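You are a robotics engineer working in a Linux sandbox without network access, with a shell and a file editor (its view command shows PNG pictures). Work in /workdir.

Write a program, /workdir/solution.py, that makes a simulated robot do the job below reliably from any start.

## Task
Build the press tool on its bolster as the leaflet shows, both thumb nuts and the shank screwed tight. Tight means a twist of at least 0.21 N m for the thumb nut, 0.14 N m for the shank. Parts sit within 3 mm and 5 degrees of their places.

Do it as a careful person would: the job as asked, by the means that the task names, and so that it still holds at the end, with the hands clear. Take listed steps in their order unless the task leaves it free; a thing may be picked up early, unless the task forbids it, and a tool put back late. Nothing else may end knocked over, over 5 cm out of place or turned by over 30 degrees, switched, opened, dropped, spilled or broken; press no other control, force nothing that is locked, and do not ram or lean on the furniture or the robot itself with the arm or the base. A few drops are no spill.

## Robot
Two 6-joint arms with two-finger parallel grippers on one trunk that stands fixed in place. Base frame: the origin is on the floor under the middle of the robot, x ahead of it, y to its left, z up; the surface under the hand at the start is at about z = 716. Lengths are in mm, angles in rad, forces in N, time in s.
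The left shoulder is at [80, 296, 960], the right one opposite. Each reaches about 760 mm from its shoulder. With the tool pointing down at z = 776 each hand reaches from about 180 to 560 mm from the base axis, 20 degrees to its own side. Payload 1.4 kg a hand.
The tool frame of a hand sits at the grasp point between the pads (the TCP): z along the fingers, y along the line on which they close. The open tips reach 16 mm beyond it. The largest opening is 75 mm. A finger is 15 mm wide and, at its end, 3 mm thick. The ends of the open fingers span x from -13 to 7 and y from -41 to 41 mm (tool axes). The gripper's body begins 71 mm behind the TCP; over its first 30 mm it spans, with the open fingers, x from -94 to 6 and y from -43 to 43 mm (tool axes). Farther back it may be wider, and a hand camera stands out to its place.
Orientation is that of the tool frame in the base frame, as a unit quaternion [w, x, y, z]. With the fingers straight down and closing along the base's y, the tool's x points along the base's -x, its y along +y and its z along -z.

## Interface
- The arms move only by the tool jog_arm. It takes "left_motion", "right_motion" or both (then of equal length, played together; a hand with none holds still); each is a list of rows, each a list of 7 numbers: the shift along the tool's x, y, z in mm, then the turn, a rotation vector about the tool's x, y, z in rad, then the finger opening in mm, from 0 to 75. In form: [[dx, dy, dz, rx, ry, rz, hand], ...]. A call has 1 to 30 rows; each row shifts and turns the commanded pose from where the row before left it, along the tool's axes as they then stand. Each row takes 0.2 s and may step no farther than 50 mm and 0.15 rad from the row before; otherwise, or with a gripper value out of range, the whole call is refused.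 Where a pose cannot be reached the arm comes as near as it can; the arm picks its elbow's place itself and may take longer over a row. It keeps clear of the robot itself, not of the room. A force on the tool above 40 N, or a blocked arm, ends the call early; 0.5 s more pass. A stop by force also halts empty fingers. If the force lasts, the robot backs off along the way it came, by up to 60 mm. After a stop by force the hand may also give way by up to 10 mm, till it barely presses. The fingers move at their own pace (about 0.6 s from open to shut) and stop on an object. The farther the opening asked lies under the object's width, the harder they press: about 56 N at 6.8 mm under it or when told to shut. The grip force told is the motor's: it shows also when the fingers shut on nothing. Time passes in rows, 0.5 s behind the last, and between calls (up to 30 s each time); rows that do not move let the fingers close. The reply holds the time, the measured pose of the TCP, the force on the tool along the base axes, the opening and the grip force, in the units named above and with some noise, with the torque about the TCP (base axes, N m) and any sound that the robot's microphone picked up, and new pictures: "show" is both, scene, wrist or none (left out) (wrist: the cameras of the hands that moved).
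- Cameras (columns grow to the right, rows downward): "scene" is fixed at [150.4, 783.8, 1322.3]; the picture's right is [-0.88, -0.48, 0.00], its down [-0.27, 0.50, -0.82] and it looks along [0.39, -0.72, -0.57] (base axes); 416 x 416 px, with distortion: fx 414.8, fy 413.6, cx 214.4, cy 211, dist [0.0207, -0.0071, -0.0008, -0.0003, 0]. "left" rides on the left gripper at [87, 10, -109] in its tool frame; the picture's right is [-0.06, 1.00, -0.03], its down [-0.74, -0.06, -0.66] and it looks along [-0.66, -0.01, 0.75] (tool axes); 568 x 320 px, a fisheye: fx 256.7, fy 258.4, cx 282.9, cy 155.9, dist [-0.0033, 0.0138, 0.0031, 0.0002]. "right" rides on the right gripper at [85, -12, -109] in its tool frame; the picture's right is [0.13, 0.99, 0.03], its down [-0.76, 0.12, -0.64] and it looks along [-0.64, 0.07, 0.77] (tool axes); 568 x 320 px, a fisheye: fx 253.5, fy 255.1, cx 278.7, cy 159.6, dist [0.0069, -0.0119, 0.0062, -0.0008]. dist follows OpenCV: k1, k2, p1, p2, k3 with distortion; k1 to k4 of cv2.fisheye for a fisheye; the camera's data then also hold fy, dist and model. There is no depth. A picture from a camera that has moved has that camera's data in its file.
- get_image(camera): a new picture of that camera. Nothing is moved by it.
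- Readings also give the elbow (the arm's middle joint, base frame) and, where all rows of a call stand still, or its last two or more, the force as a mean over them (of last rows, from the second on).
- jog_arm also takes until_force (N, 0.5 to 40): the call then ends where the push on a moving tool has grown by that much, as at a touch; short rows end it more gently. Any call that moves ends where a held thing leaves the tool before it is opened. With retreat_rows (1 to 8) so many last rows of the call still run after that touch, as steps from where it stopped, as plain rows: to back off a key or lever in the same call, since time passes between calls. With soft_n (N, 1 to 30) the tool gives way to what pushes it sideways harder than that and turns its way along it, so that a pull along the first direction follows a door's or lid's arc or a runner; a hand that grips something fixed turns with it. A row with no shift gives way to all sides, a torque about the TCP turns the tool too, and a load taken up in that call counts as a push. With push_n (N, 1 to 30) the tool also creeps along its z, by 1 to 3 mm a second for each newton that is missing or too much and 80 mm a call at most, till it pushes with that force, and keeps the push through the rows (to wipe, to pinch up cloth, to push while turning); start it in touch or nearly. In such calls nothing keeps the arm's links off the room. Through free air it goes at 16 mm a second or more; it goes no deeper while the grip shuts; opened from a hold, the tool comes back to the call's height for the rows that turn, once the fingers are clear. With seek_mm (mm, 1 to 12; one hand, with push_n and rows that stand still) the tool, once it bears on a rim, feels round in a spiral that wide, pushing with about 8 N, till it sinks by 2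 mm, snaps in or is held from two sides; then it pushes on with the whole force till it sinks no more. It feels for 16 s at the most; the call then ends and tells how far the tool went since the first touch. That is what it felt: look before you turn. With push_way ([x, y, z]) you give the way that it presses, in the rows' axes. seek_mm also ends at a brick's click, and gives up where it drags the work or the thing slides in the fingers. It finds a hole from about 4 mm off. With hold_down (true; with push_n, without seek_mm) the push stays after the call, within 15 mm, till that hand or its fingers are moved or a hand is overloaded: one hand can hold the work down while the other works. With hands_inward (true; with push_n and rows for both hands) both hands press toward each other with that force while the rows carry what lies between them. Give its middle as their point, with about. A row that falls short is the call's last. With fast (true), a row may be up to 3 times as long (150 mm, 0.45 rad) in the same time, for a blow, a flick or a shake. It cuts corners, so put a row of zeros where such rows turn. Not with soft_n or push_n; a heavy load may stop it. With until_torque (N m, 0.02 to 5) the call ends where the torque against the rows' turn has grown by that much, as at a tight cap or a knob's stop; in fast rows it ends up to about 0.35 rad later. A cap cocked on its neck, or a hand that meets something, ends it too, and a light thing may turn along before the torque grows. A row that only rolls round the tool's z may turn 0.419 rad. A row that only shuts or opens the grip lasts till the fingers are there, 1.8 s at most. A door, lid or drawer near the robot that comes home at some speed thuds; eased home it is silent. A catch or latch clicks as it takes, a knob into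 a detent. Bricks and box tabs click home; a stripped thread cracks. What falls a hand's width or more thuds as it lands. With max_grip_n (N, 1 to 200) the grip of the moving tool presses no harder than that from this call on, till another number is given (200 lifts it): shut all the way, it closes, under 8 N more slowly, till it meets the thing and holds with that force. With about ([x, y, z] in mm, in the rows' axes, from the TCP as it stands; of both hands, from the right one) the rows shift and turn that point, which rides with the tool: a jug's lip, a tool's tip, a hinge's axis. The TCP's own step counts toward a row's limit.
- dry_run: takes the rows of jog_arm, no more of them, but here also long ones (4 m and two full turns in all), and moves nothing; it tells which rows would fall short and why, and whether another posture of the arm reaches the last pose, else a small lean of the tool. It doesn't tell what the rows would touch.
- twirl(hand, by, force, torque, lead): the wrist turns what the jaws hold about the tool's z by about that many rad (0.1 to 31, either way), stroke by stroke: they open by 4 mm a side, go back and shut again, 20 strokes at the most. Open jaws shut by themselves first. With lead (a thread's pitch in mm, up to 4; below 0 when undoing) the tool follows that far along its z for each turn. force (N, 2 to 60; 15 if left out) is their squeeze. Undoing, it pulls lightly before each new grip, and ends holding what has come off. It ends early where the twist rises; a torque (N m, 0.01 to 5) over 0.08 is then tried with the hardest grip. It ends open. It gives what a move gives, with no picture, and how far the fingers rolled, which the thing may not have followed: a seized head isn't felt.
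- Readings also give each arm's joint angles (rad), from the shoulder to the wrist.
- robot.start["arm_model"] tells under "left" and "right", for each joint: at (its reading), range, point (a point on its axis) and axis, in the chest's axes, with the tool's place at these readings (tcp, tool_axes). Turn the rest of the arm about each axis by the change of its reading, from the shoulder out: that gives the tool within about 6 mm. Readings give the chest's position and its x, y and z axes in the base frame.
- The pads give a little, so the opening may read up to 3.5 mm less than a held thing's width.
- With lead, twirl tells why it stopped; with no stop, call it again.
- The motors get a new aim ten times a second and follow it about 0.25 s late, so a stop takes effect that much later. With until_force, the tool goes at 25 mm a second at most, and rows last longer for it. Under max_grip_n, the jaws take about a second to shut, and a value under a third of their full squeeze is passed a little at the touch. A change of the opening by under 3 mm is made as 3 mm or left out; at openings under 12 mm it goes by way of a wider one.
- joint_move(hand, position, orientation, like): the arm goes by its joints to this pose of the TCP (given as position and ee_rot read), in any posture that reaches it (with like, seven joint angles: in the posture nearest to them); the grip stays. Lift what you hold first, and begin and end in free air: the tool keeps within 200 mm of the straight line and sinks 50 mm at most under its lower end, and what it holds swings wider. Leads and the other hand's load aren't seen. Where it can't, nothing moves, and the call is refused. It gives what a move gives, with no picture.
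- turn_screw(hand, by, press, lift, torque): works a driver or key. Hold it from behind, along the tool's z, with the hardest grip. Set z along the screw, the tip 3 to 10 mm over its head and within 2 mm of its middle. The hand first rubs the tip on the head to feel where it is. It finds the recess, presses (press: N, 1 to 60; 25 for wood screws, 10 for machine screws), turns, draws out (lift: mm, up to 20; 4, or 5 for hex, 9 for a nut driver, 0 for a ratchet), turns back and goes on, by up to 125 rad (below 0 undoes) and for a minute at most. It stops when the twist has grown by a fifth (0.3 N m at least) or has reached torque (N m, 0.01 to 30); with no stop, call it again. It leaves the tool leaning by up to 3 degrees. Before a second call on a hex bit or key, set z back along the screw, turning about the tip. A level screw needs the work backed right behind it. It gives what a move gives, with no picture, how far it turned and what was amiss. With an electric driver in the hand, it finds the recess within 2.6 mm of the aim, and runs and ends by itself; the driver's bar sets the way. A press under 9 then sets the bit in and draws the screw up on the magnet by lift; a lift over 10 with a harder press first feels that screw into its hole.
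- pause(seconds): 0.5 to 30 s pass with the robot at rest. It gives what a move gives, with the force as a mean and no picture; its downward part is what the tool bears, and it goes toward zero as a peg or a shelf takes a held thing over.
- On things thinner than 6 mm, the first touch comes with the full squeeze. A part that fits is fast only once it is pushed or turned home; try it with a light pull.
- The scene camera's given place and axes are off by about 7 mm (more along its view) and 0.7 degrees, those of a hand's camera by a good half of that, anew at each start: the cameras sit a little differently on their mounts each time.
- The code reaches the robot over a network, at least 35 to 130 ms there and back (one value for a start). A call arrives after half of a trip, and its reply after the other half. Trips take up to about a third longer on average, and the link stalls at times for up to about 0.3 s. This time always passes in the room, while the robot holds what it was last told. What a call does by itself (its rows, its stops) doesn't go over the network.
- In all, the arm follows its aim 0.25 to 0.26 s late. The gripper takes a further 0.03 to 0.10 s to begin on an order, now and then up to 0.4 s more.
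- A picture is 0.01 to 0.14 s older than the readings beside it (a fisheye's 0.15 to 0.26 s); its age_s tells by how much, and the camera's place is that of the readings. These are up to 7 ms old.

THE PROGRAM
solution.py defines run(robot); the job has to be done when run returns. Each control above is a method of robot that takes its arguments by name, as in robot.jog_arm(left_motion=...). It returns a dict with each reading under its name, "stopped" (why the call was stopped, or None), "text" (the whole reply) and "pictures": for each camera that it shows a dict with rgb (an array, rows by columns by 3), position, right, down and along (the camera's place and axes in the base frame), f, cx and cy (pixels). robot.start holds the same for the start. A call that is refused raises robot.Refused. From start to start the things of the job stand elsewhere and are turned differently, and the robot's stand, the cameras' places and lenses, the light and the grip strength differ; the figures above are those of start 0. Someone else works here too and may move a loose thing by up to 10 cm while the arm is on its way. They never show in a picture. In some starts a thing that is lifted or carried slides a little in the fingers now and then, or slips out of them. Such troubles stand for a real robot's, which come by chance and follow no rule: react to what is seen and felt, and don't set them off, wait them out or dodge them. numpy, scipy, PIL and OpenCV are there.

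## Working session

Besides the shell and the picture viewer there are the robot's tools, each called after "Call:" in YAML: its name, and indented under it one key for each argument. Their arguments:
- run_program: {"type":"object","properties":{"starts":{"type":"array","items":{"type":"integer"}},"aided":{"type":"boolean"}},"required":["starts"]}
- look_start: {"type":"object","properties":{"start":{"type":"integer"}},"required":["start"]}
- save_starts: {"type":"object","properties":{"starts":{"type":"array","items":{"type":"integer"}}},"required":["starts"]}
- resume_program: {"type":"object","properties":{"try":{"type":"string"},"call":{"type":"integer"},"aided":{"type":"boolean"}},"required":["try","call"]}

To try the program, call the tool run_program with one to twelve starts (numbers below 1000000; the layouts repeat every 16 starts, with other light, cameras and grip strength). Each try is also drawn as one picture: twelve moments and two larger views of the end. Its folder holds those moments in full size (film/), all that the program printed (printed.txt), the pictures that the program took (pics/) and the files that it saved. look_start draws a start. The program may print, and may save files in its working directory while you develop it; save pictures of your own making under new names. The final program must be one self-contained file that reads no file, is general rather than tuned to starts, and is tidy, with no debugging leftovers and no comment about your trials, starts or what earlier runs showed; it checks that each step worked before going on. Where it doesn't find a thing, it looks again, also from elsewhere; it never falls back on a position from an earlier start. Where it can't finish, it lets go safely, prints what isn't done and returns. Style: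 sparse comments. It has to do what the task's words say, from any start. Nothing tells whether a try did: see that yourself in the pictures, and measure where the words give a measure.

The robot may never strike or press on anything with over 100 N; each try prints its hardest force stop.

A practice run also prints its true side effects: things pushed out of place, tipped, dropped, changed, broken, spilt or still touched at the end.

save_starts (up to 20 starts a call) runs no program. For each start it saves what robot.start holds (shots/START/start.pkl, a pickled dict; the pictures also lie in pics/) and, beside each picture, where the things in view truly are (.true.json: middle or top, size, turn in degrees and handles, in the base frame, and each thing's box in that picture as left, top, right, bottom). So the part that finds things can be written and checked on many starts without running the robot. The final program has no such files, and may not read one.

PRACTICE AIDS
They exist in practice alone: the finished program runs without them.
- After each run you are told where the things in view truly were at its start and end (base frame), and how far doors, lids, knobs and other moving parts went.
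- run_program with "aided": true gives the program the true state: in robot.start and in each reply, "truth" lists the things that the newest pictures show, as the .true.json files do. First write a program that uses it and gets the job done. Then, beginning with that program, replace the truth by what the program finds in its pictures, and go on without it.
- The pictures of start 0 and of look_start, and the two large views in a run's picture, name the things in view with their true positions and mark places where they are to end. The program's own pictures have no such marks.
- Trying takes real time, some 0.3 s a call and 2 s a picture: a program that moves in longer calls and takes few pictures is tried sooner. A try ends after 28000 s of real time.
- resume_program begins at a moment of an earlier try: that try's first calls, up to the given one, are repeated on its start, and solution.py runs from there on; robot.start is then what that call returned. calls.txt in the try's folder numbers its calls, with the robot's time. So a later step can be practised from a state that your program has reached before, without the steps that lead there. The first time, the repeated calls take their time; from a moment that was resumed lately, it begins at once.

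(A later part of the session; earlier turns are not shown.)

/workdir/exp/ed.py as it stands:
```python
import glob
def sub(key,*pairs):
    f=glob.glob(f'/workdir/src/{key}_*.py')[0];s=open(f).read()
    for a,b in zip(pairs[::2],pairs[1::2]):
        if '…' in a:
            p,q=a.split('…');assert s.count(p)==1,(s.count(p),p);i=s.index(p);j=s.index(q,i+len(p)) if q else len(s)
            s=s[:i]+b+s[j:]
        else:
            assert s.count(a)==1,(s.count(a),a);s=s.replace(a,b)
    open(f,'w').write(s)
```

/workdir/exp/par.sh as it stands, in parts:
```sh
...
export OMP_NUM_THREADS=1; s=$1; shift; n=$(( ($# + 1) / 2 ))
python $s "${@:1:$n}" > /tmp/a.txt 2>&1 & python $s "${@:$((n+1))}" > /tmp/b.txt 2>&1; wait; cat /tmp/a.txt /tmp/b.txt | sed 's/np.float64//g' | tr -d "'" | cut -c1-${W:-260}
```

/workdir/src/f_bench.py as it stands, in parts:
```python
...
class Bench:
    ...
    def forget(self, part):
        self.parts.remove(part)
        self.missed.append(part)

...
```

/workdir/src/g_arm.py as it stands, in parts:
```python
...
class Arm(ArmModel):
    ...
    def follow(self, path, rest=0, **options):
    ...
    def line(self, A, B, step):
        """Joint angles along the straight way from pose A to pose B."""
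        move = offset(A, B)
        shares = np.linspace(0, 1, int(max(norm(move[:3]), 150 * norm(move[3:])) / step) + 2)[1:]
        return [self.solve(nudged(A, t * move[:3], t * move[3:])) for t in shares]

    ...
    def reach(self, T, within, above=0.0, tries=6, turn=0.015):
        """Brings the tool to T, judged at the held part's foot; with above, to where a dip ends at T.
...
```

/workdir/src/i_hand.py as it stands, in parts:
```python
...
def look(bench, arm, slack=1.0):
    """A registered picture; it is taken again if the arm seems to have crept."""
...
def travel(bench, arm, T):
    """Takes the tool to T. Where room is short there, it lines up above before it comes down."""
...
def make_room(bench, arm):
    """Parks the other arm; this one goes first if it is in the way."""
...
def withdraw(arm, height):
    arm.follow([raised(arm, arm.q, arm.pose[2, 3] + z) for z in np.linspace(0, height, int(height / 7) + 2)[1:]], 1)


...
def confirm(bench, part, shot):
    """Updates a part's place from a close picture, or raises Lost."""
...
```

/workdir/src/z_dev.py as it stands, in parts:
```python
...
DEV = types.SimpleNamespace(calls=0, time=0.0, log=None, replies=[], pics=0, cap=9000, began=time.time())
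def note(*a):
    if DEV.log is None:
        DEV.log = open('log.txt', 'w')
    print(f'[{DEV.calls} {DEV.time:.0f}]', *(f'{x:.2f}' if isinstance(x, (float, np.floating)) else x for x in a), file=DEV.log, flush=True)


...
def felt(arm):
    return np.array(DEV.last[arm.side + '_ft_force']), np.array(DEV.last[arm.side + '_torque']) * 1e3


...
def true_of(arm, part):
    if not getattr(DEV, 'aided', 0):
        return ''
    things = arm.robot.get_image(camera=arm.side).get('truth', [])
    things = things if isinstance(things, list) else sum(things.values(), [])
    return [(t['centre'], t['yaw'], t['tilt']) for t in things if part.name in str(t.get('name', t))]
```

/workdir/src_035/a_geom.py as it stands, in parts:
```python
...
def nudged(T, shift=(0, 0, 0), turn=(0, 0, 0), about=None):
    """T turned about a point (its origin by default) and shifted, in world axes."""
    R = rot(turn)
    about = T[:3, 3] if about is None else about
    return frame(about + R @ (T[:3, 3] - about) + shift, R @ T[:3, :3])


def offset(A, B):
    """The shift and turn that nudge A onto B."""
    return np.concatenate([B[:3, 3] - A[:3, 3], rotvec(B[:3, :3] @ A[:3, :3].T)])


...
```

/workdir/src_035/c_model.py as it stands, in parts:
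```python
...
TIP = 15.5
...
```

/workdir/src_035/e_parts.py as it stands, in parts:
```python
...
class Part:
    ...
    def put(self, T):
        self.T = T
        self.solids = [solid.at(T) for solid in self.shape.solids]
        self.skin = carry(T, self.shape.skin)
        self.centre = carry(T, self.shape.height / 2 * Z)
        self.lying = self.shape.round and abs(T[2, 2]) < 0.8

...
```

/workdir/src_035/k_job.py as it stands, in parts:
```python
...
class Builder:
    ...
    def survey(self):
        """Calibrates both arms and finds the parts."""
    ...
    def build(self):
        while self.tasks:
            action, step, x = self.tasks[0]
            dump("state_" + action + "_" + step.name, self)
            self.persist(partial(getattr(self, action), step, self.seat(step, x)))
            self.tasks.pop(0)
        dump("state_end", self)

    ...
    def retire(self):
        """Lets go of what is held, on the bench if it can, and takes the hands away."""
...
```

```bash
cd /workdir/exp; cat > _e.py <<'EOF'
from ed import sub
sub('h', 'np.arange(0.9, 1.35, 0.03)', 'np.arange(0.7, 1.35, 0.02)', '(TIP - 8) * R', '(TIP - 4) * R', 'min() > 0.08 and room', 'min() > 0.06 and room')
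sub('i', '''def pick(bench, stop):''', '''def drag(bench, arm, part, tool, shift):
    """Draws a part along under the fingertips; it has to be looked for afterwards."""
    make_room(bench, arm)
    arm.opening = 0
    travel(bench, arm, nudged(part.T @ tool, 20 * Z))
    confirm(bench, part, look(bench, arm))
    T = part.T @ tool
    arm.reach(nudged(T, 4 * Z), (2, 2, 3), turn=0.05)
    note("DRAG", offset(T, arm.pose)[:3], felt(arm)[0], true_of(arm, part))
    arm.load = -2.0
    arm.follow(arm.line(nudged(T, 4 * Z), T, 2), 2)
    note("DRAG", offset(T, arm.pose)[:3], felt(arm)[0], true_of(arm, part))
    arm.follow(arm.line(T, nudged(T, shift), 4), 1)
    note("DRAG", offset(T, arm.pose)[:3], felt(arm)[0], true_of(arm, part), shift)
    arm.load = 0.0
    withdraw(arm, 30)
    part.put(nudged(part.T, shift))
    bench.forget(part)


def pick(bench, stop):''')
sub('k', '''            self.stop, self.snags = stops[1], 0
''', '''            if isinstance(stops, Drag):
                return drag(bench, *stops)
            self.stop, self.snags = stops[1], 0
''')
EOF
python _e.py; export OMP_NUM_THREADS=1; python t20.py 98 | sed 's/np.float64//g'; cat e36.py | head -20; cat ../build.py
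```

```text
2 23 dow:R54(6.8) dow:L42(4.9) die:L48(7.1) spa:R48^(6.1) spa:pil!L36>pil!L30>DRAG[-47.  11.   0.][-----------000000000----------------------------------------------]>L42^(22.1) str:R0>L48(7.2) spr:DRAG[-128.   11.    0.][-----------------------------------------------00000000000-0------]>L36>R30^(16.6) pun:R18>L30>L54(15.3) thi:L0>R-30(7.1) thi:R36(6.9) hea:R12>L30>L54(13.5) [7r30] [8r30] sha:R60(4.7) [7r30]
def experiment(robot):
    B=Builder(robot);L,R=B.arms;rng=np.random.default_rng(int(np.asarray(robot.start['pictures']['left']['rgb']).sum()));out=[]
    for a in (R,L):
        a.opening=0;a.follow([a.solve(a.parking)],2);a.sync()
    def rows(a,qs,gap):
        P=[a.chain(q)[0] for q in [a.command,*qs]]
        return [[*map(float,D[:3,3]),*map(float,rotvec(D)),gap] for D in (inv(u)@v for u,v in zip(P,P[1:]))]
    def post(a,T):
        q=a.postures(T)
        return q if a.leeway(q)>0.03 else None
    t0=time.time();raw=robot._r
    while time.time()-t0<170:
        a=B.arms[rng.integers(2)];p=a.partner;u=rng.uniform
        if rng.random()<0.5:
            y=a.sign*u(-120,620);yaw=heading(np.array([250,y,0])-a.base)+u(-1.9,1.9)*rng.choice([.4,1])
            A=frame([400,y,u(10,230)],tool_axes(yaw,u(-.6,.8),u(-.3,.3)))
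            qs=[post(a,nudged(A,-d*X)) for d in np.linspace(0,250,24)]
            qs=[q for q in qs if q is not None]
            if len(qs)<8: continue
            qs=list(np.linspace(a.command,qs[0],7)[1:-1])+qs;ps=[p.command]*len(qs)
"""build.py [final | experiment.py [state.pkl]]"""
import sys, glob, re, base64, zlib
text = ''.join(open(f).read() for f in sorted(glob.glob('/workdir/src/[a-y]_*.py')))
if sys.argv[1:] == ['final']:
    text = re.sub(r'(?m)^ *(note|dump)\(.*\n', '', text).rstrip() + '\n'
else:
    text += '\n\n' + open('/workdir/src/z_dev.py').read()
    if len(sys.argv) > 2:
        text += f"\nSTATE = zlib.decompress(base64.b64decode({base64.b64encode(zlib.compress(open(sys.argv[2], 'rb').read()))!r}))\n"
        text += f"DEV.calls = {int(sys.argv[2].split('/')[-1][:4])}\n"
    if len(sys.argv) > 1:
        text += '\n' + open(sys.argv[1]).read()
compile(text, 'solution.py', 'exec')
open('/workdir/solution.py', 'w').write(text)
print(len(text.splitlines()), 'lines', len(text), 'bytes')
```

```bash
cd /workdir; cat > exp/e37.py <<'EOF'
def experiment(robot):
    DEV.aided=1
    job=Builder(robot);job.survey()
    try: job.build()
    except Failure as why: note("FAILURE",why);print("FAILURE",why)
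    job.retire()
EOF
python build.py exp/e37.py
```

```text
2468 lines 126382 bytes
```

Call:
run_program:
  starts: [18,34]
  aided: true

```text
start 18: the program ran to its end; ended at 2176 s after 1532 calls; force stops 1, the hardest at 40 N; side effects: none; picture: runs/036_start18/film.png
truly, at the start (base frame, mm): guide pillar middle [607.0, 237.0, 779.0], turned -81.0 degrees; long dowel middle [624.0, 138.0, 759.0], turned -122.0 degrees; brass spacer middle [656.0, 32.0, 732.0], turned 73.0 degrees; pillar spring middle [785.0, 249.0, 748.0], turned -27.0 degrees; bronze guide bush middle [389.0, 130.0, 738.0], turned -163.0 degrees; guide pillar middle [615.0, 188.0, 779.0], turned 110.0 degrees; long dowel middle [633.0, 88.0, 759.0], turned 67.0 degrees; brass spacer middle [726.0, 150.0, 732.0], turned -97.0 degrees; pillar spring middle [515.0, 275.0, 748.0], turned 73.0 degrees; bronze guide bush middle [427.0, 295.0, 738.0], turned -71.0 degrees; die plate middle [384.0, 29.0, 733.0], turned -88.0 degrees; stripper plate middle [388.0, -497.0, 732.0], turned 174.0 degrees; punch plate middle [560.0, -398.0, 750.0], turned 135.0 degrees; thin punch middle [534.0, 346.0, 750.0], turned 41.0 degrees; thick punch middle [569.0, -268.0, 750.0], turned 59.0 degrees; thin punch middle [455.0, 78.0, 750.0], turned -87.0 degrees
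truly, at the end (base frame, mm): guide pillar middle [543.0, -51.0, 779.0], turned -129.0 degrees; pillar spring middle [611.0, -164.0, 769.0], turned -159.0 degrees; bronze guide bush middle [612.0, -164.0, 802.0], turned 168.0 degrees; guide pillar middle [611.0, -164.0, 779.0], turned 43.0 degrees; long dowel middle [596.0, -139.0, 759.0], turned 75.0 degrees; pillar spring middle [543.0, -51.0, 769.0], turned 27.0 degrees; bronze guide bush middle [543.0, -51.0, 802.0], turned -115.0 degrees; die plate middle [577.0, -107.0, 755.0], turned -59.0 degrees; stripper plate middle [576.0, -107.0, 776.0], turned 122.0 degrees; punch plate middle [595.0, 158.0, 773.0], turned 10.0 degrees; thin punch middle [534.0, 346.0, 750.0], turned 41.0 degrees; thick punch middle [569.0, -268.0, 750.0], turned 59.0 degrees; thin punch middle [455.0, 78.0, 750.0], turned -87.0 degrees; head plate middle [392.0, -330.0, 733.0], turned -144.0 degrees; thumb nut middle [408.0, 219.0, 734.0], turned 149.0 degrees; thumb nut middle [443.0, 125.0, 734.0], turned -7.0 degrees
Trying again: the right arm was stopped: stopped in row 6 (right hand): the force on the tool passed its limit at 40 N (the readings are from after the stop); the commanded pose is now the measured one.
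Trying again: the stripper plate is not where it was.
Trying again: the punch plate is not where it was.
FAILURE a punch plate is nowhere to be seen

start 34: the program ran to its end; ended at 389 s after 272 calls; force stops 0; side effects: none; picture: runs/036_start34/film.png
truly, at the start (base frame, mm): guide pillar middle [607.0, 237.0, 779.0], turned -81.0 degrees; long dowel middle [624.0, 138.0, 759.0], turned -122.0 degrees; brass spacer middle [656.0, 32.0, 732.0], turned 73.0 degrees; pillar spring middle [785.0, 249.0, 748.0], turned -27.0 degrees; bronze guide bush middle [389.0, 130.0, 738.0], turned -163.0 degrees; guide pillar middle [615.0, 188.0, 779.0], turned 110.0 degrees; long dowel middle [633.0, 88.0, 759.0], turned 67.0 degrees; brass spacer middle [726.0, 150.0, 732.0], turned -97.0 degrees; pillar spring middle [515.0, 275.0, 748.0], turned 73.0 degrees; bronze guide bush middle [427.0, 295.0, 738.0], turned -71.0 degrees; die plate middle [384.0, 29.0, 733.0], turned -88.0 degrees; stripper plate middle [388.0, -497.0, 732.0], turned 174.0 degrees; punch plate middle [560.0, -398.0, 750.0], turned 135.0 degrees; thin punch middle [534.0, 346.0, 750.0], turned 41.0 degrees; thick punch middle [569.0, -268.0, 750.0], turned 59.0 degrees; thin punch middle [455.0, 78.0, 750.0], turned -87.0 degrees
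truly, at the end (base frame, mm): guide pillar middle [607.0, 236.0, 779.0], turned -81.0 degrees; long dowel middle [559.0, -75.0, 759.0], turned -160.0 degrees; brass spacer middle [656.0, 32.0, 732.0], turned 73.0 degrees; pillar spring middle [785.0, 249.0, 748.0], turned -27.0 degrees; bronze guide bush middle [389.0, 130.0, 738.0], turned -163.0 degrees; guide pillar middle [616.0, 187.0, 779.0], turned 110.0 degrees; long dowel middle [599.0, -137.0, 759.0], turned 78.0 degrees; brass spacer middle [726.0, 150.0, 732.0], turned -97.0 degrees; pillar spring middle [515.0, 275.0, 748.0], turned 73.0 degrees; bronze guide bush middle [427.0, 295.0, 738.0], turned -71.0 degrees; die plate middle [579.0, -106.0, 755.0], turned -57.0 degrees; stripper plate middle [388.0, -497.0, 732.0], turned 174.0 degrees; punch plate middle [560.0, -398.0, 750.0], turned 135.0 degrees; thin punch middle [534.0, 346.0, 750.0], turned 41.0 degrees; thick punch middle [569.0, -268.0, 750.0], turned 59.0 degrees; thin punch middle [455.0, 78.0, 750.0], turned -87.0 degrees
FAILURE no hand can bring the spacer to its place
```

```bash
cd /workdir; ./lg 036_start18 | grep -E "DRAG|drags|SEARCH" | cut -c1-260; ./sm 036 18 34 | cut -c1-330; tail -12 runs/036_start34/log.txt | cut -c1-250; ls runs/036_start*/*state*
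```

```text
[466 645] drags [-55 32.7 0] [None, None, None, None, None, None, None, None, None, None, None, None, 2, 2, 2, 2, 2, 2, 2, 2, None, None, None, None, None, None, None, None, None, None, None, None, None, None, None, None, None, None, None, None, None, None, No
[491 689] drags [-46.7 11.2 0] [None, None, None, None, None, None, None, None, None, None, None, 1, 1, 1, 1, 1, 1, 1, 1, 1, None, None, None, None, None, None, None, None, None, None, None, None, None, None, None, None, None, None, None, None, None, None, Non
[514 729] drags [-55 32.7 0] [None, None, None, None, None, None, None, None, None, None, 0, 0, 0, 0, 0, 0, 0, 0, 0, 0, None, None, None, None, None, None, None, None, None, None, None, None, None, None, None, None, None, None, None, None, None, None, None, No
[526 749] DRAG [-0.4 1 4.2] [-0.8 0.3 0.5] [([595.0, -138.0, 766.0], 30.0, 0), ([726.0, 150.0, 732.0], -97.0, 0)]
[528 751] DRAG [0 -0.9 1.9] [-1.6 0.1 5] [([595.0, -138.0, 766.0], 30.0, 0), ([727.0, 149.0, 733.0], -98.0, 11)]
[530 755] DRAG [-56.3 30.8 -2.2] [11.3 -2.3 -3] [([595.0, -138.0, 766.0], 30.0, 0), ([671.0, 176.0, 732.0], -102.0, 0)] [-55 32.7 0]
[556 795] SEARCH spacer [677.5 170.7 0] 7 [(array([599.8, -145.8, 39.8]), np.float64(0.9999999999999969)), (array([676 , 165.9, 4.9]), np.float64(1.0))]
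[664 951] SEARCH stripper plate [484.6 -171 0] 7 [(array([483.8, -171.4, 4.9]), np.float64(0.9999999999999999))]
[996 1367] drags [-127.5 11.1 0] [None, None, None, None, None, None, None, None, None, None, None, None, None, None, None, None, None, None, None, None, None, None, None, None, None, None, None, None, None, None, None, None, None, None, None, None, None, None
[1005 1388] DRAG [-0.6 -0.2 4.4] [-1.3 0.3 1.6] [([785.0, 249.0, 748.0], -26.0, 0), ([515.0, 275.0, 748.0], 73.0, 0)]
[1007 1390] DRAG [-1.8 -0.5 0.3] [-14.8 -0.2 8.8] [([785.0, 249.0, 748.0], -26.0, 2), ([515.0, 275.0, 748.0], 73.0, 0)]
[1010 1398] DRAG [-139 11 -26.1] [7.9 -1.9 -6.5] [([720.0, 255.0, 740.0], 84.0, 90), ([515.0, 275.0, 748.0], 73.0, 0)] [-127.5 11.1 0]
[1036 1439] SEARCH spring [663.2 247.7 0] 7 [(array([521.8, 267.3, 21]), np.float64(1.0)), (array([725.7, 244.4, 13.1]), np.float64(-1.5933179057232591e-09))]
[1369 1935] SEARCH punch plate [601.7 150.4 0] 7 []
[1400 1986] SEARCH punch plate [601.7 150.4 0] 16 []
[1447 2046] SEARCH punch plate [601.7 150.4 0] 31 []
[1530 2167] SEARCH punch plate [601.7 150.4 0] 58 []
== 18 1 !! jog_arm None 'heard: thud'
84 dowel g-0.8 P(-0.6 -0.4 -2.4) L6:10.5 L6:10.1 L6:11.7 L12:3.4 114 !! jog_arm stopped in row 6 (right hand): the force on the tool passed its limit at 40 N (the readings are from after the stop); the commanded pose is now the measured one 'stopped in row 6 (right hand): the force on the tool passed its limit at 40 N (the readi
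163 dowel g-0.8 164 !! coarse 0.19 -6 6 0 164 !! again 0 0 0 0 0 0 166 !! coarse 0.19 -6 6 0 174 !! again 1.9 0.8 3.3 0.4 -0.7 10.7 190 !! again 1.8 1.4 3.6 0.2 0 1 P(-0.2 0.4 -2.5) L6:10 L6:8.5 L6:8.6 198 !! again 1.3 1.6 3 -0.4 0.2 0.8 L6:8.7 L12:1.1 L12:1.2 211 !! coarse 0.44 -4 2 0 211 !! again 3.2 -0.3 5.4 -0.4 -2.2 11.8 S0
228 die g-0.2 229 !! coarse 0.09 0 0 0 247 !! again 2.8 -1 5.2 -0.4 -1 -0.5 250 !! again 0.3 -0.2 0.3 0.9 0.3 -0.6 264 !! again 3.1 -0.2 5.4 -0.9 -1.2 0.6 267 !! again 0.5 -0.4 0.1 0.4 0.7 -0.6 P(-1.7 0.7 -10.0) L6:0.8 276 !! coarse 0.56 0 0 0 276 !! again 5.6 4 7.3 2.5 1.7 1.8 279 !! again -0.2 -0.1 1.7 1.5 0.5 -0.7 S0.8(-0.1 0
299 spacer g-1.6 300 !! again -0.3 0.8 3.8 1.1 -10.7 0.6 306 !! coarse 0.43 -10 -6 0 306 !! again 17.8 8.6 -2.3 -0.5 4.1 2 308 !! coarse 0.41 -10 -6 0 312 !! coarse 0.36 -8 -4 0 326 !! coarse 0.47 -10 -6 0 326 !! again 19.9 6.3 -2.9 -1.1 4.6 2 328 !! coarse 0.43 -10 -6 0 328 !! again 19.2 15.7 2.3 1.6 4.5 1.6 350 !! coarse 0.36 
481 pillar g-0.8
504 pillar g-0.8 517 !! coarse 0.57 -6 2 0 517 !! again 11.7 3.4 -3.2 0.5 0.7 1.9 519 !! coarse 0.47 -6 0 0
571 spacer g-1.6 572 !! coarse 0.21 -12 -6 0 585 !! again 0.3 1.5 2.7 0.7 1.1 0.3 592 !! again 0.8 1.9 0.5 1.1 1.2 0.4 P(-1.6 0.9 -7.5) 600 !! again -0.7 1.4 3.7 0.9 0.3 0.1 S0.0(-0.5 0.6 -0.5) m28/0 e0.43
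618 stripper g-0.5 L4:0.5 638 !! coarse 0.29 -4 8 0 638 !! again 7.4 -11.7 1.3 -3.8 -3.2 -0.8 640 !! coarse 0.53 -2 0 0 640 !! again 2.7 0.8 2.6 -0.8 -1.3 -2.4 641 TROUBLE the stripper is not where it was 
676 stripper g-0.5 677 !! coarse 0.51 0 4 0 677 !! again -3.3 -10.3 2 -1.4 -2 8.1 679 !! coarse 0.51 0 4 0 683 !! coarse 0.32 -6 -8 0 683 !! again 9.3 14.2 -2.2 7.4 5.9 5.2 685 !! coarse 0.60 -6 -4 0 685 !! again 10.6 6.7 -0.3 1.3 2.8 2.8 690 !! coarse 0.58 -4 0 0 695 !! held up 25.9 10.2 10.6 9.8 697 !! coarse 0.61 -2 -2 0 697 
888 pillar g-0.5 904 !! again 3 -1.2 -1.5 -1.6 -2.8 1.5 P(-0.7 -0.3 -8.9) L6:1.2 S1.2(-0.6 0 0.3) m7/1 e0.39
936 pillar g-0.8 965 !! again 2.5 2 -0.4 -0.5 -0.3 0 985 !! again 2.5 1.8 -0.3 -0.2 -0.2 0 988 !! again 1.4 1.4 0.8 -0.5 1 2.2 P(0 -0.2 -8.9) S0.0(0.5 -0.2 0.1) m10/0 e0.32
1047 spring g-0.7 1048 !! coarse 0.27 0 0 0 L4:2.5
1083 spring g-0.7 1098 !! again 2.4 2.1 -0.7 -0.7 0.1 0.7 1104 !! again 2.5 2 -0.9 -0.8 0 0.9 P(-2.5 -0.6 -9.6) S0.0(0.2 0.1 1.4) m31/26 e0.49
1124 spring g-0.7 P(-1.5 0.8 -8.8) L6:33.4 L6:33 L6:32.4 L6:-0.7 S0.0(0.2 0 0.7) m39/24 e0.54
1191 bush g-1.0 P(-3.5 -1 -8.4) L6:1.1 S1.1(0 0 0.3) m70/28 e0.33
1237 bush g-1.3 P(-1.5 1.6 -11.9) L6:2.5 1276 !! again 1.1 0.3 2.8 -1.3 0.4 1.5 S0.3(0.6 0.1 0) m87/25 e0.40
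1291 punch g-0.2 L4:0.3
1319 punch g-0.2 L4:1.5 1344 TROUBLE the punch is not where it was 
== 34 1 !! jog_arm None 'heard: thud' 80 !! coarse 0.16 -6 -6 0
90 dowel g-0.8 91 !! again -5.8 -5.5 4.2 1.1 -0.1 -3.9 97 !! coarse 0.43 -8 -4 0 97 !! again 8.5 1.8 3.6 0.7 -1.8 -0.7 107 !! coarse 0.44 -6 -4 0 113 !! coarse 0.50 -6 -2 0 L4:12.4 117 !! coarse 0.39 -6 -6 0 P(0.7 0.3 -5.0) L6:9.4 L6:6.4 L6:5.4 123 !! coarse 0.47 -8 -4 0 L6:4.1 L12:1 L12:0.9 132 !! coarse 0.40 -6 -6 0 S0.9(0.5 -
146 dowel g-0.8 147 !! coarse 0.27 -4 4 0 147 !! again 1.6 -6.7 3 1.8 -6.5 6.1 149 !! coarse 0.27 -4 4 0 P(-0.1 0.2 -2.5) L6:10.6 L6:8.8 L6:8.7 L6:8.5 L12:1.5 L12:1.3 189 !! coarse 0.33 -4 10 0 189 !! again 1.9 -1.2 5.4 -0.8 -2.8 1 S0.0(0 0.2 0.1) m10/0 e0.38 197 !! coarse 0.38 -2 6 0
206 die g-0.2 207 !! coarse 0.44 0 0 0 P(-1 0.5 -0.2) P(-1.5 1.3 -9.1) L6:1 L6:1.1 S0.0(0.2 -0.2 0) m174/35 e0.64
[268 377]   look 4 [ 3.9  0.5  0.8  2.3 -5.9 -0.8]
[268 377]   align 3 [ 0.  -0.2 -0.2 -0.5 -1.4  0.5] 0.93
[268 377]   align 3 [-0.3  0.3 -0.   0.5 -2.1  0.4] 0.83
[268 377]   align 3 [-0.1  0.2  0.  -1.1 -0.7 -0.9] 0.91
[268 377]   align 1 [ 0.   0.   0.  -0.   0.1 -0.2] 0.93
[268 377]   align 1 [ 0.  -0.1  0.   0.1  0.2 -0.1] 0.97
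[268 377] SEEN die plate 0.00 0.00 174.42 35.60 0.64 [ 0.2 -0.2 -0. ] 0.92
[268 377] PLAN spacer [659.7  23.1   4.9]
[268 377] FAILURE no hand can bring the spacer to its place
[268 377]   route 0.00 -148.32 17.85
[270 384]   route 0.00 -121.20 27.00
[272 389] END wall 530.40
runs/036_start18/0075_state_fit_dowel.pkl
runs/036_start18/0150_state_fit_dowel.pkl
runs/036_start18/0214_state_fit_die_plate.pkl
runs/036_start18/0281_state_fit_spacer.pkl
runs/036_start18/0466_state_fit_spacer.pkl
runs/036_start18/0603_state_fit_stripper_plate.pkl
runs/036_start18/0873_state_fit_pillar.pkl
runs/036_start18/0920_state_fit_pillar.pkl
runs/036_start18/0996_state_fit_spring.pkl
runs/036_start18/1114_state_fit_spring.pkl
runs/036_start18/1174_state_fit_bush.pkl
runs/036_start18/1226_state_fit_bush.pkl
runs/036_start18/1279_state_fit_punch_plate.pkl
runs/036_start34/0075_state_fit_dowel.pkl
runs/036_start34/0133_state_fit_dowel.pkl
runs/036_start34/0192_state_fit_die_plate.pkl
runs/036_start34/0268_state_fit_spacer.pkl
```

```bash
cd /workdir; wc -l src/*; ls exp | tail -30
```

```text
   126 src/a_geom.py
   192 src/b_view.py
   168 src/c_model.py
   170 src/d_calib.py
   204 src/e_parts.py
   258 src/f_bench.py
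   199 src/g_arm.py
   340 src/h_plan.py
   336 src/i_hand.py
   118 src/j_screw.py
   253 src/k_job.py
    95 src/z_dev.py
  2459 total
t5.py
t50.py
t51.py
t52.py
t53.py
t54.py
t55.py
t56.py
t57.py
t58.py
t59.py
t6.py
t60.py
t61.py
t62.py
t63.py
t64.py
t65.py
t66.py
t67.py
t68.py
t69.py
t7.py
t8.py
t9.py
v1.py
v2.py
v3.py
vis.py
x.py
```

```bash
cd /workdir; cat src/k_job.py
```

```text
# ---------------------------------------------------------------- the job

# Tool poses of the left hand for the survey: x, y, z, yaw, tilt, side lean. The right hand mirrors them.
SURVEY = [(250, 420, 165, 0.3, -0.5, 0), (260, 230, 165, -0.2, -0.5, 0.15), (270, 40, 155, -0.1, -0.45, -0.1),
          (390, 0, 155, -1.4, -0.05, 0.1), (470, 70, 155, 0.4, 0, -0.1), (400, 170, 180, -0.4, -0.2, 0),
          (390, 330, 155, 0.9, -0.2, 0.2), (270, 560, 160, 1.0, -0.3, 0), (380, 480, 165, 0, -0.2, -0.1),
          (480, 520, 160, 0.7, 0.2, 0), (510, 400, 155, -0.7, -0.05, 0), (520, 220, 155, 0.1, 0.1, 0.1),
          (470, 50, 160, -0.5, 0.15, 0), (380, 120, 160, 0.8, 0, 0)]

# Rounds of a search: turn of the hand, first and last of the survey's poses, radius searched, evidence asked.
SEARCHES = [(0, 0, 4, 150, 0.32), (0, 4, 10, 280, 0.28), (0, 10, None, np.inf, 0.22), (0.6, 0, None, np.inf, 0.14)]

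# The leaflet's steps: the plate that gives the place, places along it, levels of the seat and of the openings,
# free slide, push, whether to stir, and the thread (length, pitch, twist in N m) that takes it on from there.
Thread = namedtuple("Thread", "length pitch twist")
Step = namedtuple("Step", "name base places level mouths slack force stir thread", defaults=[False, None])
STEPS = [Step("dowel", "bolster", (-DOWEL_X, DOWEL_X), 4, [22], 0, 18),
         Step("die plate", "bolster", (0,), 22, [62], 0, 18),
         Step("spacer", "bolster", (-DOWEL_X, DOWEL_X), 36, [62], 12, 12),
         Step("stripper plate", "bolster", (0,), 46, [62], 0, 18),
         Step("pillar", "bolster", (-PILLAR_X, PILLAR_X), 4, [22], 0, 18),
         Step("spring", "bolster", (-PILLAR_X, PILLAR_X), 22, [104], 20, 6),
         Step("bush", "bolster", (-PILLAR_X, PILLAR_X), 66, [104], 15, 18),
         Step("punch plate", "bolster", (0,), 72, [104, 88], 0, 18),
         Step("thin punch", "punch plate", (-PUNCH_X, PUNCH_X), -24, [14], 0, 12, True),
         Step("thick punch", "punch plate", (0,), -24, [14], 0, 12, True),
         Step("head plate", "punch plate", (0,), 24, [48, 30], 0, 18),
         Step("thumb nut", "punch plate", (-DOWEL_X, DOWEL_X), 43.5, [48], 0, 6, thread=Thread(7.5, 1.25, 0.21)),
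         Step("shank", "head plate", (0,), 8, [12], 0, 6, thread=Thread(6, 1.5, 0.14))]


class Builder:
    def __init__(self, robot):
        self.arms = [Arm(robot, side) for side in ("left", "right")]
        self.arms[0].partner, self.arms[1].partner = self.arms[::-1]
        self.bench, self.stop, self.snags = None, None, 0
        self.tasks = []
        for step in STEPS:
            self.tasks += [("fit", step, x) for x in step.places]
            self.tasks += [("tighten", step, x) for x in step.places[::-1] + step.places[1:] if step.thread]

    @property
    def holder(self):
        return next((arm for arm in self.arms if arm.held), None)

    def survey_poses(self, arm, turn=0.0):
        poses = [frame([x, arm.sign * y, z], tool_axes(arm.sign * yaw + turn, tilt, arm.sign * side))
                 for x, y, z, yaw, tilt, side in SURVEY]
        return [T for T in poses if arm.leeway(arm.postures(T)) > 0.03]

    def survey(self):
        """Calibrates both arms and finds the parts."""
        def visit(arm, T, rest):
            try:
                arm.follow([arm.solve(T)], rest)
            except Trouble:
                arm.sync()

        visit(self.arms[1], self.arms[1].parking, 0)
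        shots = []
        for arm in self.arms:
            taken, fingers = [], []
            for n, T in enumerate(self.survey_poses(arm)):
                arm.opening = 0
                visit(arm, T, 2)
                taken.append((arm.picture(), arm, arm.q, arm.command - arm.q, 0))
                if n in (1, 5):
                    fingers.append((taken[-1][0], 0))
                    for gap in (75, 35):
                        arm.grip(gap)
                        fingers.append((arm.picture(), arm.gap))
            visit(arm, arm.parking, 0)
            arm.fit_mount(fingers)
            shots += [Shot(*state) for state in taken]
        self.bench = Bench(shots)
        for least, any_face in ((0.24, False), (0.2, True)):
            self.bench.find(shots, least, any_face)
        self.search("bolster")
        self.bench.built = self.bench.named("bolster")
        note("SURVEY", self.bench.size, self.bench.missing())
        dump("survey", (self, shots))

    def posts(self, near, turn=0.0):
        """(arm, pose) for the free poses of the survey, those with the best view of a place first."""
        def cost(post):
            arm, spots = post[0], carry(inv(post[1]), near + 50 * spokes(6))
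            rays = carry(inv(arm.mount), spots)
            hidden = np.any([solid.hides(arm.mount[:3, 3], spots) for solid in arm.hand(0)], 0)
            return np.mean(norm(rays) + 400 * (hidden | (abs(rays[:, :2]) > rays[:, 2:] * [1.4, 0.6]).any(1)))

        free = [(arm, T) for arm in self.arms if not arm.held for T in self.survey_poses(arm, turn)
                if clearance(self.bench, arm, T, 0) > 12]
        return sorted(free, key=cost)

    def tour(self, posts):
        shots = []
        for arm, T in sorted(posts, key=lambda post: (post[0].parked, post[0].side)):
            make_room(self.bench, arm)
            arm.opening = 0
            try:
                travel(self.bench, arm, T)
                shots.append(look(self.bench, arm))
            except Trouble:
                arm.sync()
        return shots

    def search(self, name):
        """If such a part is missing, looks for it: near where it was last, then all over, then from other sides."""
        bench, shots = self.bench, []
        near = bench.missed[-1].centre * [1, 1, 0] if bench.missed else 450 * X
        for turn, first, last, radius, least in SEARCHES:
            if name in bench.missing():
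                area = norm(CELLS - near) < radius
                shots += self.tour(self.posts(near, turn)[first:last])
                for _, part in bench.candidates(name, [shot.without(bench.parts) for shot in shots], True, area)[:1]:
                    shots += self.tour(self.posts(part.centre, -0.5)[:3])
                bench.find(shots, least, True, area)
                note("SEARCH", name, near, len(shots), [(p.centre, p.T[2, 2]) for p in bench.named(name)])
                dump("search", (shots, bench))
        if name in bench.missing():
            raise Failure(f"a {name} is nowhere to be seen")

    def shoved(self, group):
        """Looks whether the rack or the bolster was moved with all that it carries, and follows it."""
        before = group[0].T
        shots = self.tour(self.posts(group[0].centre)[:4])
        if self.bench.settle(group, shots, 112) > 0.55 and norm((group[0].T - before)[:3, 3]) > 3:
            return True
        move_all(group, before @ inv(group[0].T))
        return False

    def move(self, part, goal):
        """Moves the part one leg toward its goal, or what is in its way aside."""
        bench = self.bench
        if not self.holder:
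            note("PLAN", part.name, part.centre)
            stops = next(filter(None, next_moves(bench, self.arms, part, goal)), None)
            if not stops:
                raise Failure(f"no hand can bring the {part.name} to its place")
            if isinstance(stops, Drag):
                return drag(bench, *stops)
            self.stop, self.snags = stops[1], 0
            pick(bench, stops[0])
        arm = self.holder
        if self.stop.square:
            onward = arm.held.name == part.name and self.snags < 2
            stops = plan(bench, self.arms, arm.held, goal) if onward else plan_aside(bench, self.arms, arm.held)
            self.stop = stops[1] if stops else self.stop
        Hold(bench, arm).put(self.stop)
        if self.stop.seat is goal:
            height_left(bench, arm, self.stop.part, goal, 0.14)

    def fit(self, step, goal):
        """Works on bringing a part into its seat; True once it has been seen there."""
        bench = self.bench
        self.search(step.name)
        part = min(set(bench.named(step.name)) - set(bench.built), key=lambda p: norm((p.T - goal.T)[:3, 3]))
        if self.holder or not goal.holds(part):
            self.move(part, goal)
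            return False
        if step.thread:
            # One nut alone would tip the head plate, so the first stops just short of it.
            last = all(p in bench.built or p is part for p in bench.named(step.name))
            Screwing(bench, self.arms, part, goal, step.thread).run_down(-0.4 if last else 0.3)
        elif part.shape.round:
            part.put(goal.T)
        bench.built.append(part)
        return True

    def tighten(self, step, goal):
        part = min(self.bench.named(step.name), key=lambda p: norm((p.T - goal.T)[:3, 3]))
        Screwing(self.bench, self.arms, part, goal, step.thread).tighten()
        return True

    def recover(self, setback):
        """Frees the hands after a setback, and sees to a part that has gone astray."""
        bench = self.bench
        self.snags += 1
        for arm in self.arms:
            if not arm.synced:
                arm.send([], 4)
                arm.sync()
            if arm.slipped:
                part, seat = arm.held, self.stop.seat
                part.put(arm.pose @ arm.grasp)
                release(arm, part.shape.width + 9)
                if seat.mouths and norm((part.T - seat.T)[:2, 3]) < 12:
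                    height_left(bench, arm, part, seat, 0.2)
                else:
                    bench.forget(part)
            elif not arm.held and arm.opening == 0 and arm.gap > 3:
                release(arm, arm.gap + 12)
        if isinstance(setback, Lost):
            part = setback.part
            if (bench.loose(part) or not self.shoved(bench.group(part))) and part not in bench.built:
                bench.forget(part)
        if self.holder:
            make_room(bench, self.holder)

    def persist(self, action):
        """Repeats an action until it tells that it is done."""
        setback = None
        for _ in range(14):
            try:
                if setback:
                    self.recover(setback)
                    setback = None
                if action():
                    return
            except (Trouble, ValueError, cv2.error) as trouble:
                note("TROUBLE", trouble, "" if isinstance(trouble, Trouble) else traceback.format_exc())
                print(f"Trying again: {trouble}.")
                setback = trouble
        raise Failure("too many tries came to nothing")

    def build(self):
        while self.tasks:
            action, step, x = self.tasks[0]
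            dump("state_" + action + "_" + step.name, self)
            self.persist(partial(getattr(self, action), step, self.seat(step, x)))
            self.tasks.pop(0)
        dump("state_end", self)

    def seat(self, step, x):
        size, body = self.bench.size, sorted(self.bench.built, key=lambda p: p.name != step.base)
        mouths = [(mouth - step.level) * size for mouth in step.mouths]
        return Seat(frame(np.array([x, 0, step.level]) * size), body, mouths, step.slack, step.force, step.stir)

    def retire(self):
        """Lets go of what is held, on the bench if it can, and takes the hands away."""
        with suppress(Trouble):
            self.recover(None)
            if self.holder:
                stops = self.stop.square and plan_aside(self.bench, self.arms, self.holder.held)
                Hold(self.bench, self.holder).put(stops[1] if stops else self.stop)
        for arm in self.arms * 2:
            with suppress(Trouble):
                if arm.held:
                    release(arm, arm.gap + 12)
                park(self.bench, arm)


def run(robot):
    builder = Builder(robot)
    try:
        builder.survey()
        builder.build()
        print("The press tool is built and screwed tight.")
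    except (Failure, Trouble, robot.Refused) as reason:
        left = dict.fromkeys(f"{action} {step.name}" for action, step, _ in builder.tasks)
        print(f"Stopped: {reason}. Not done: {', '.join(left)}.")
    if builder.bench:
        builder.retire()
```

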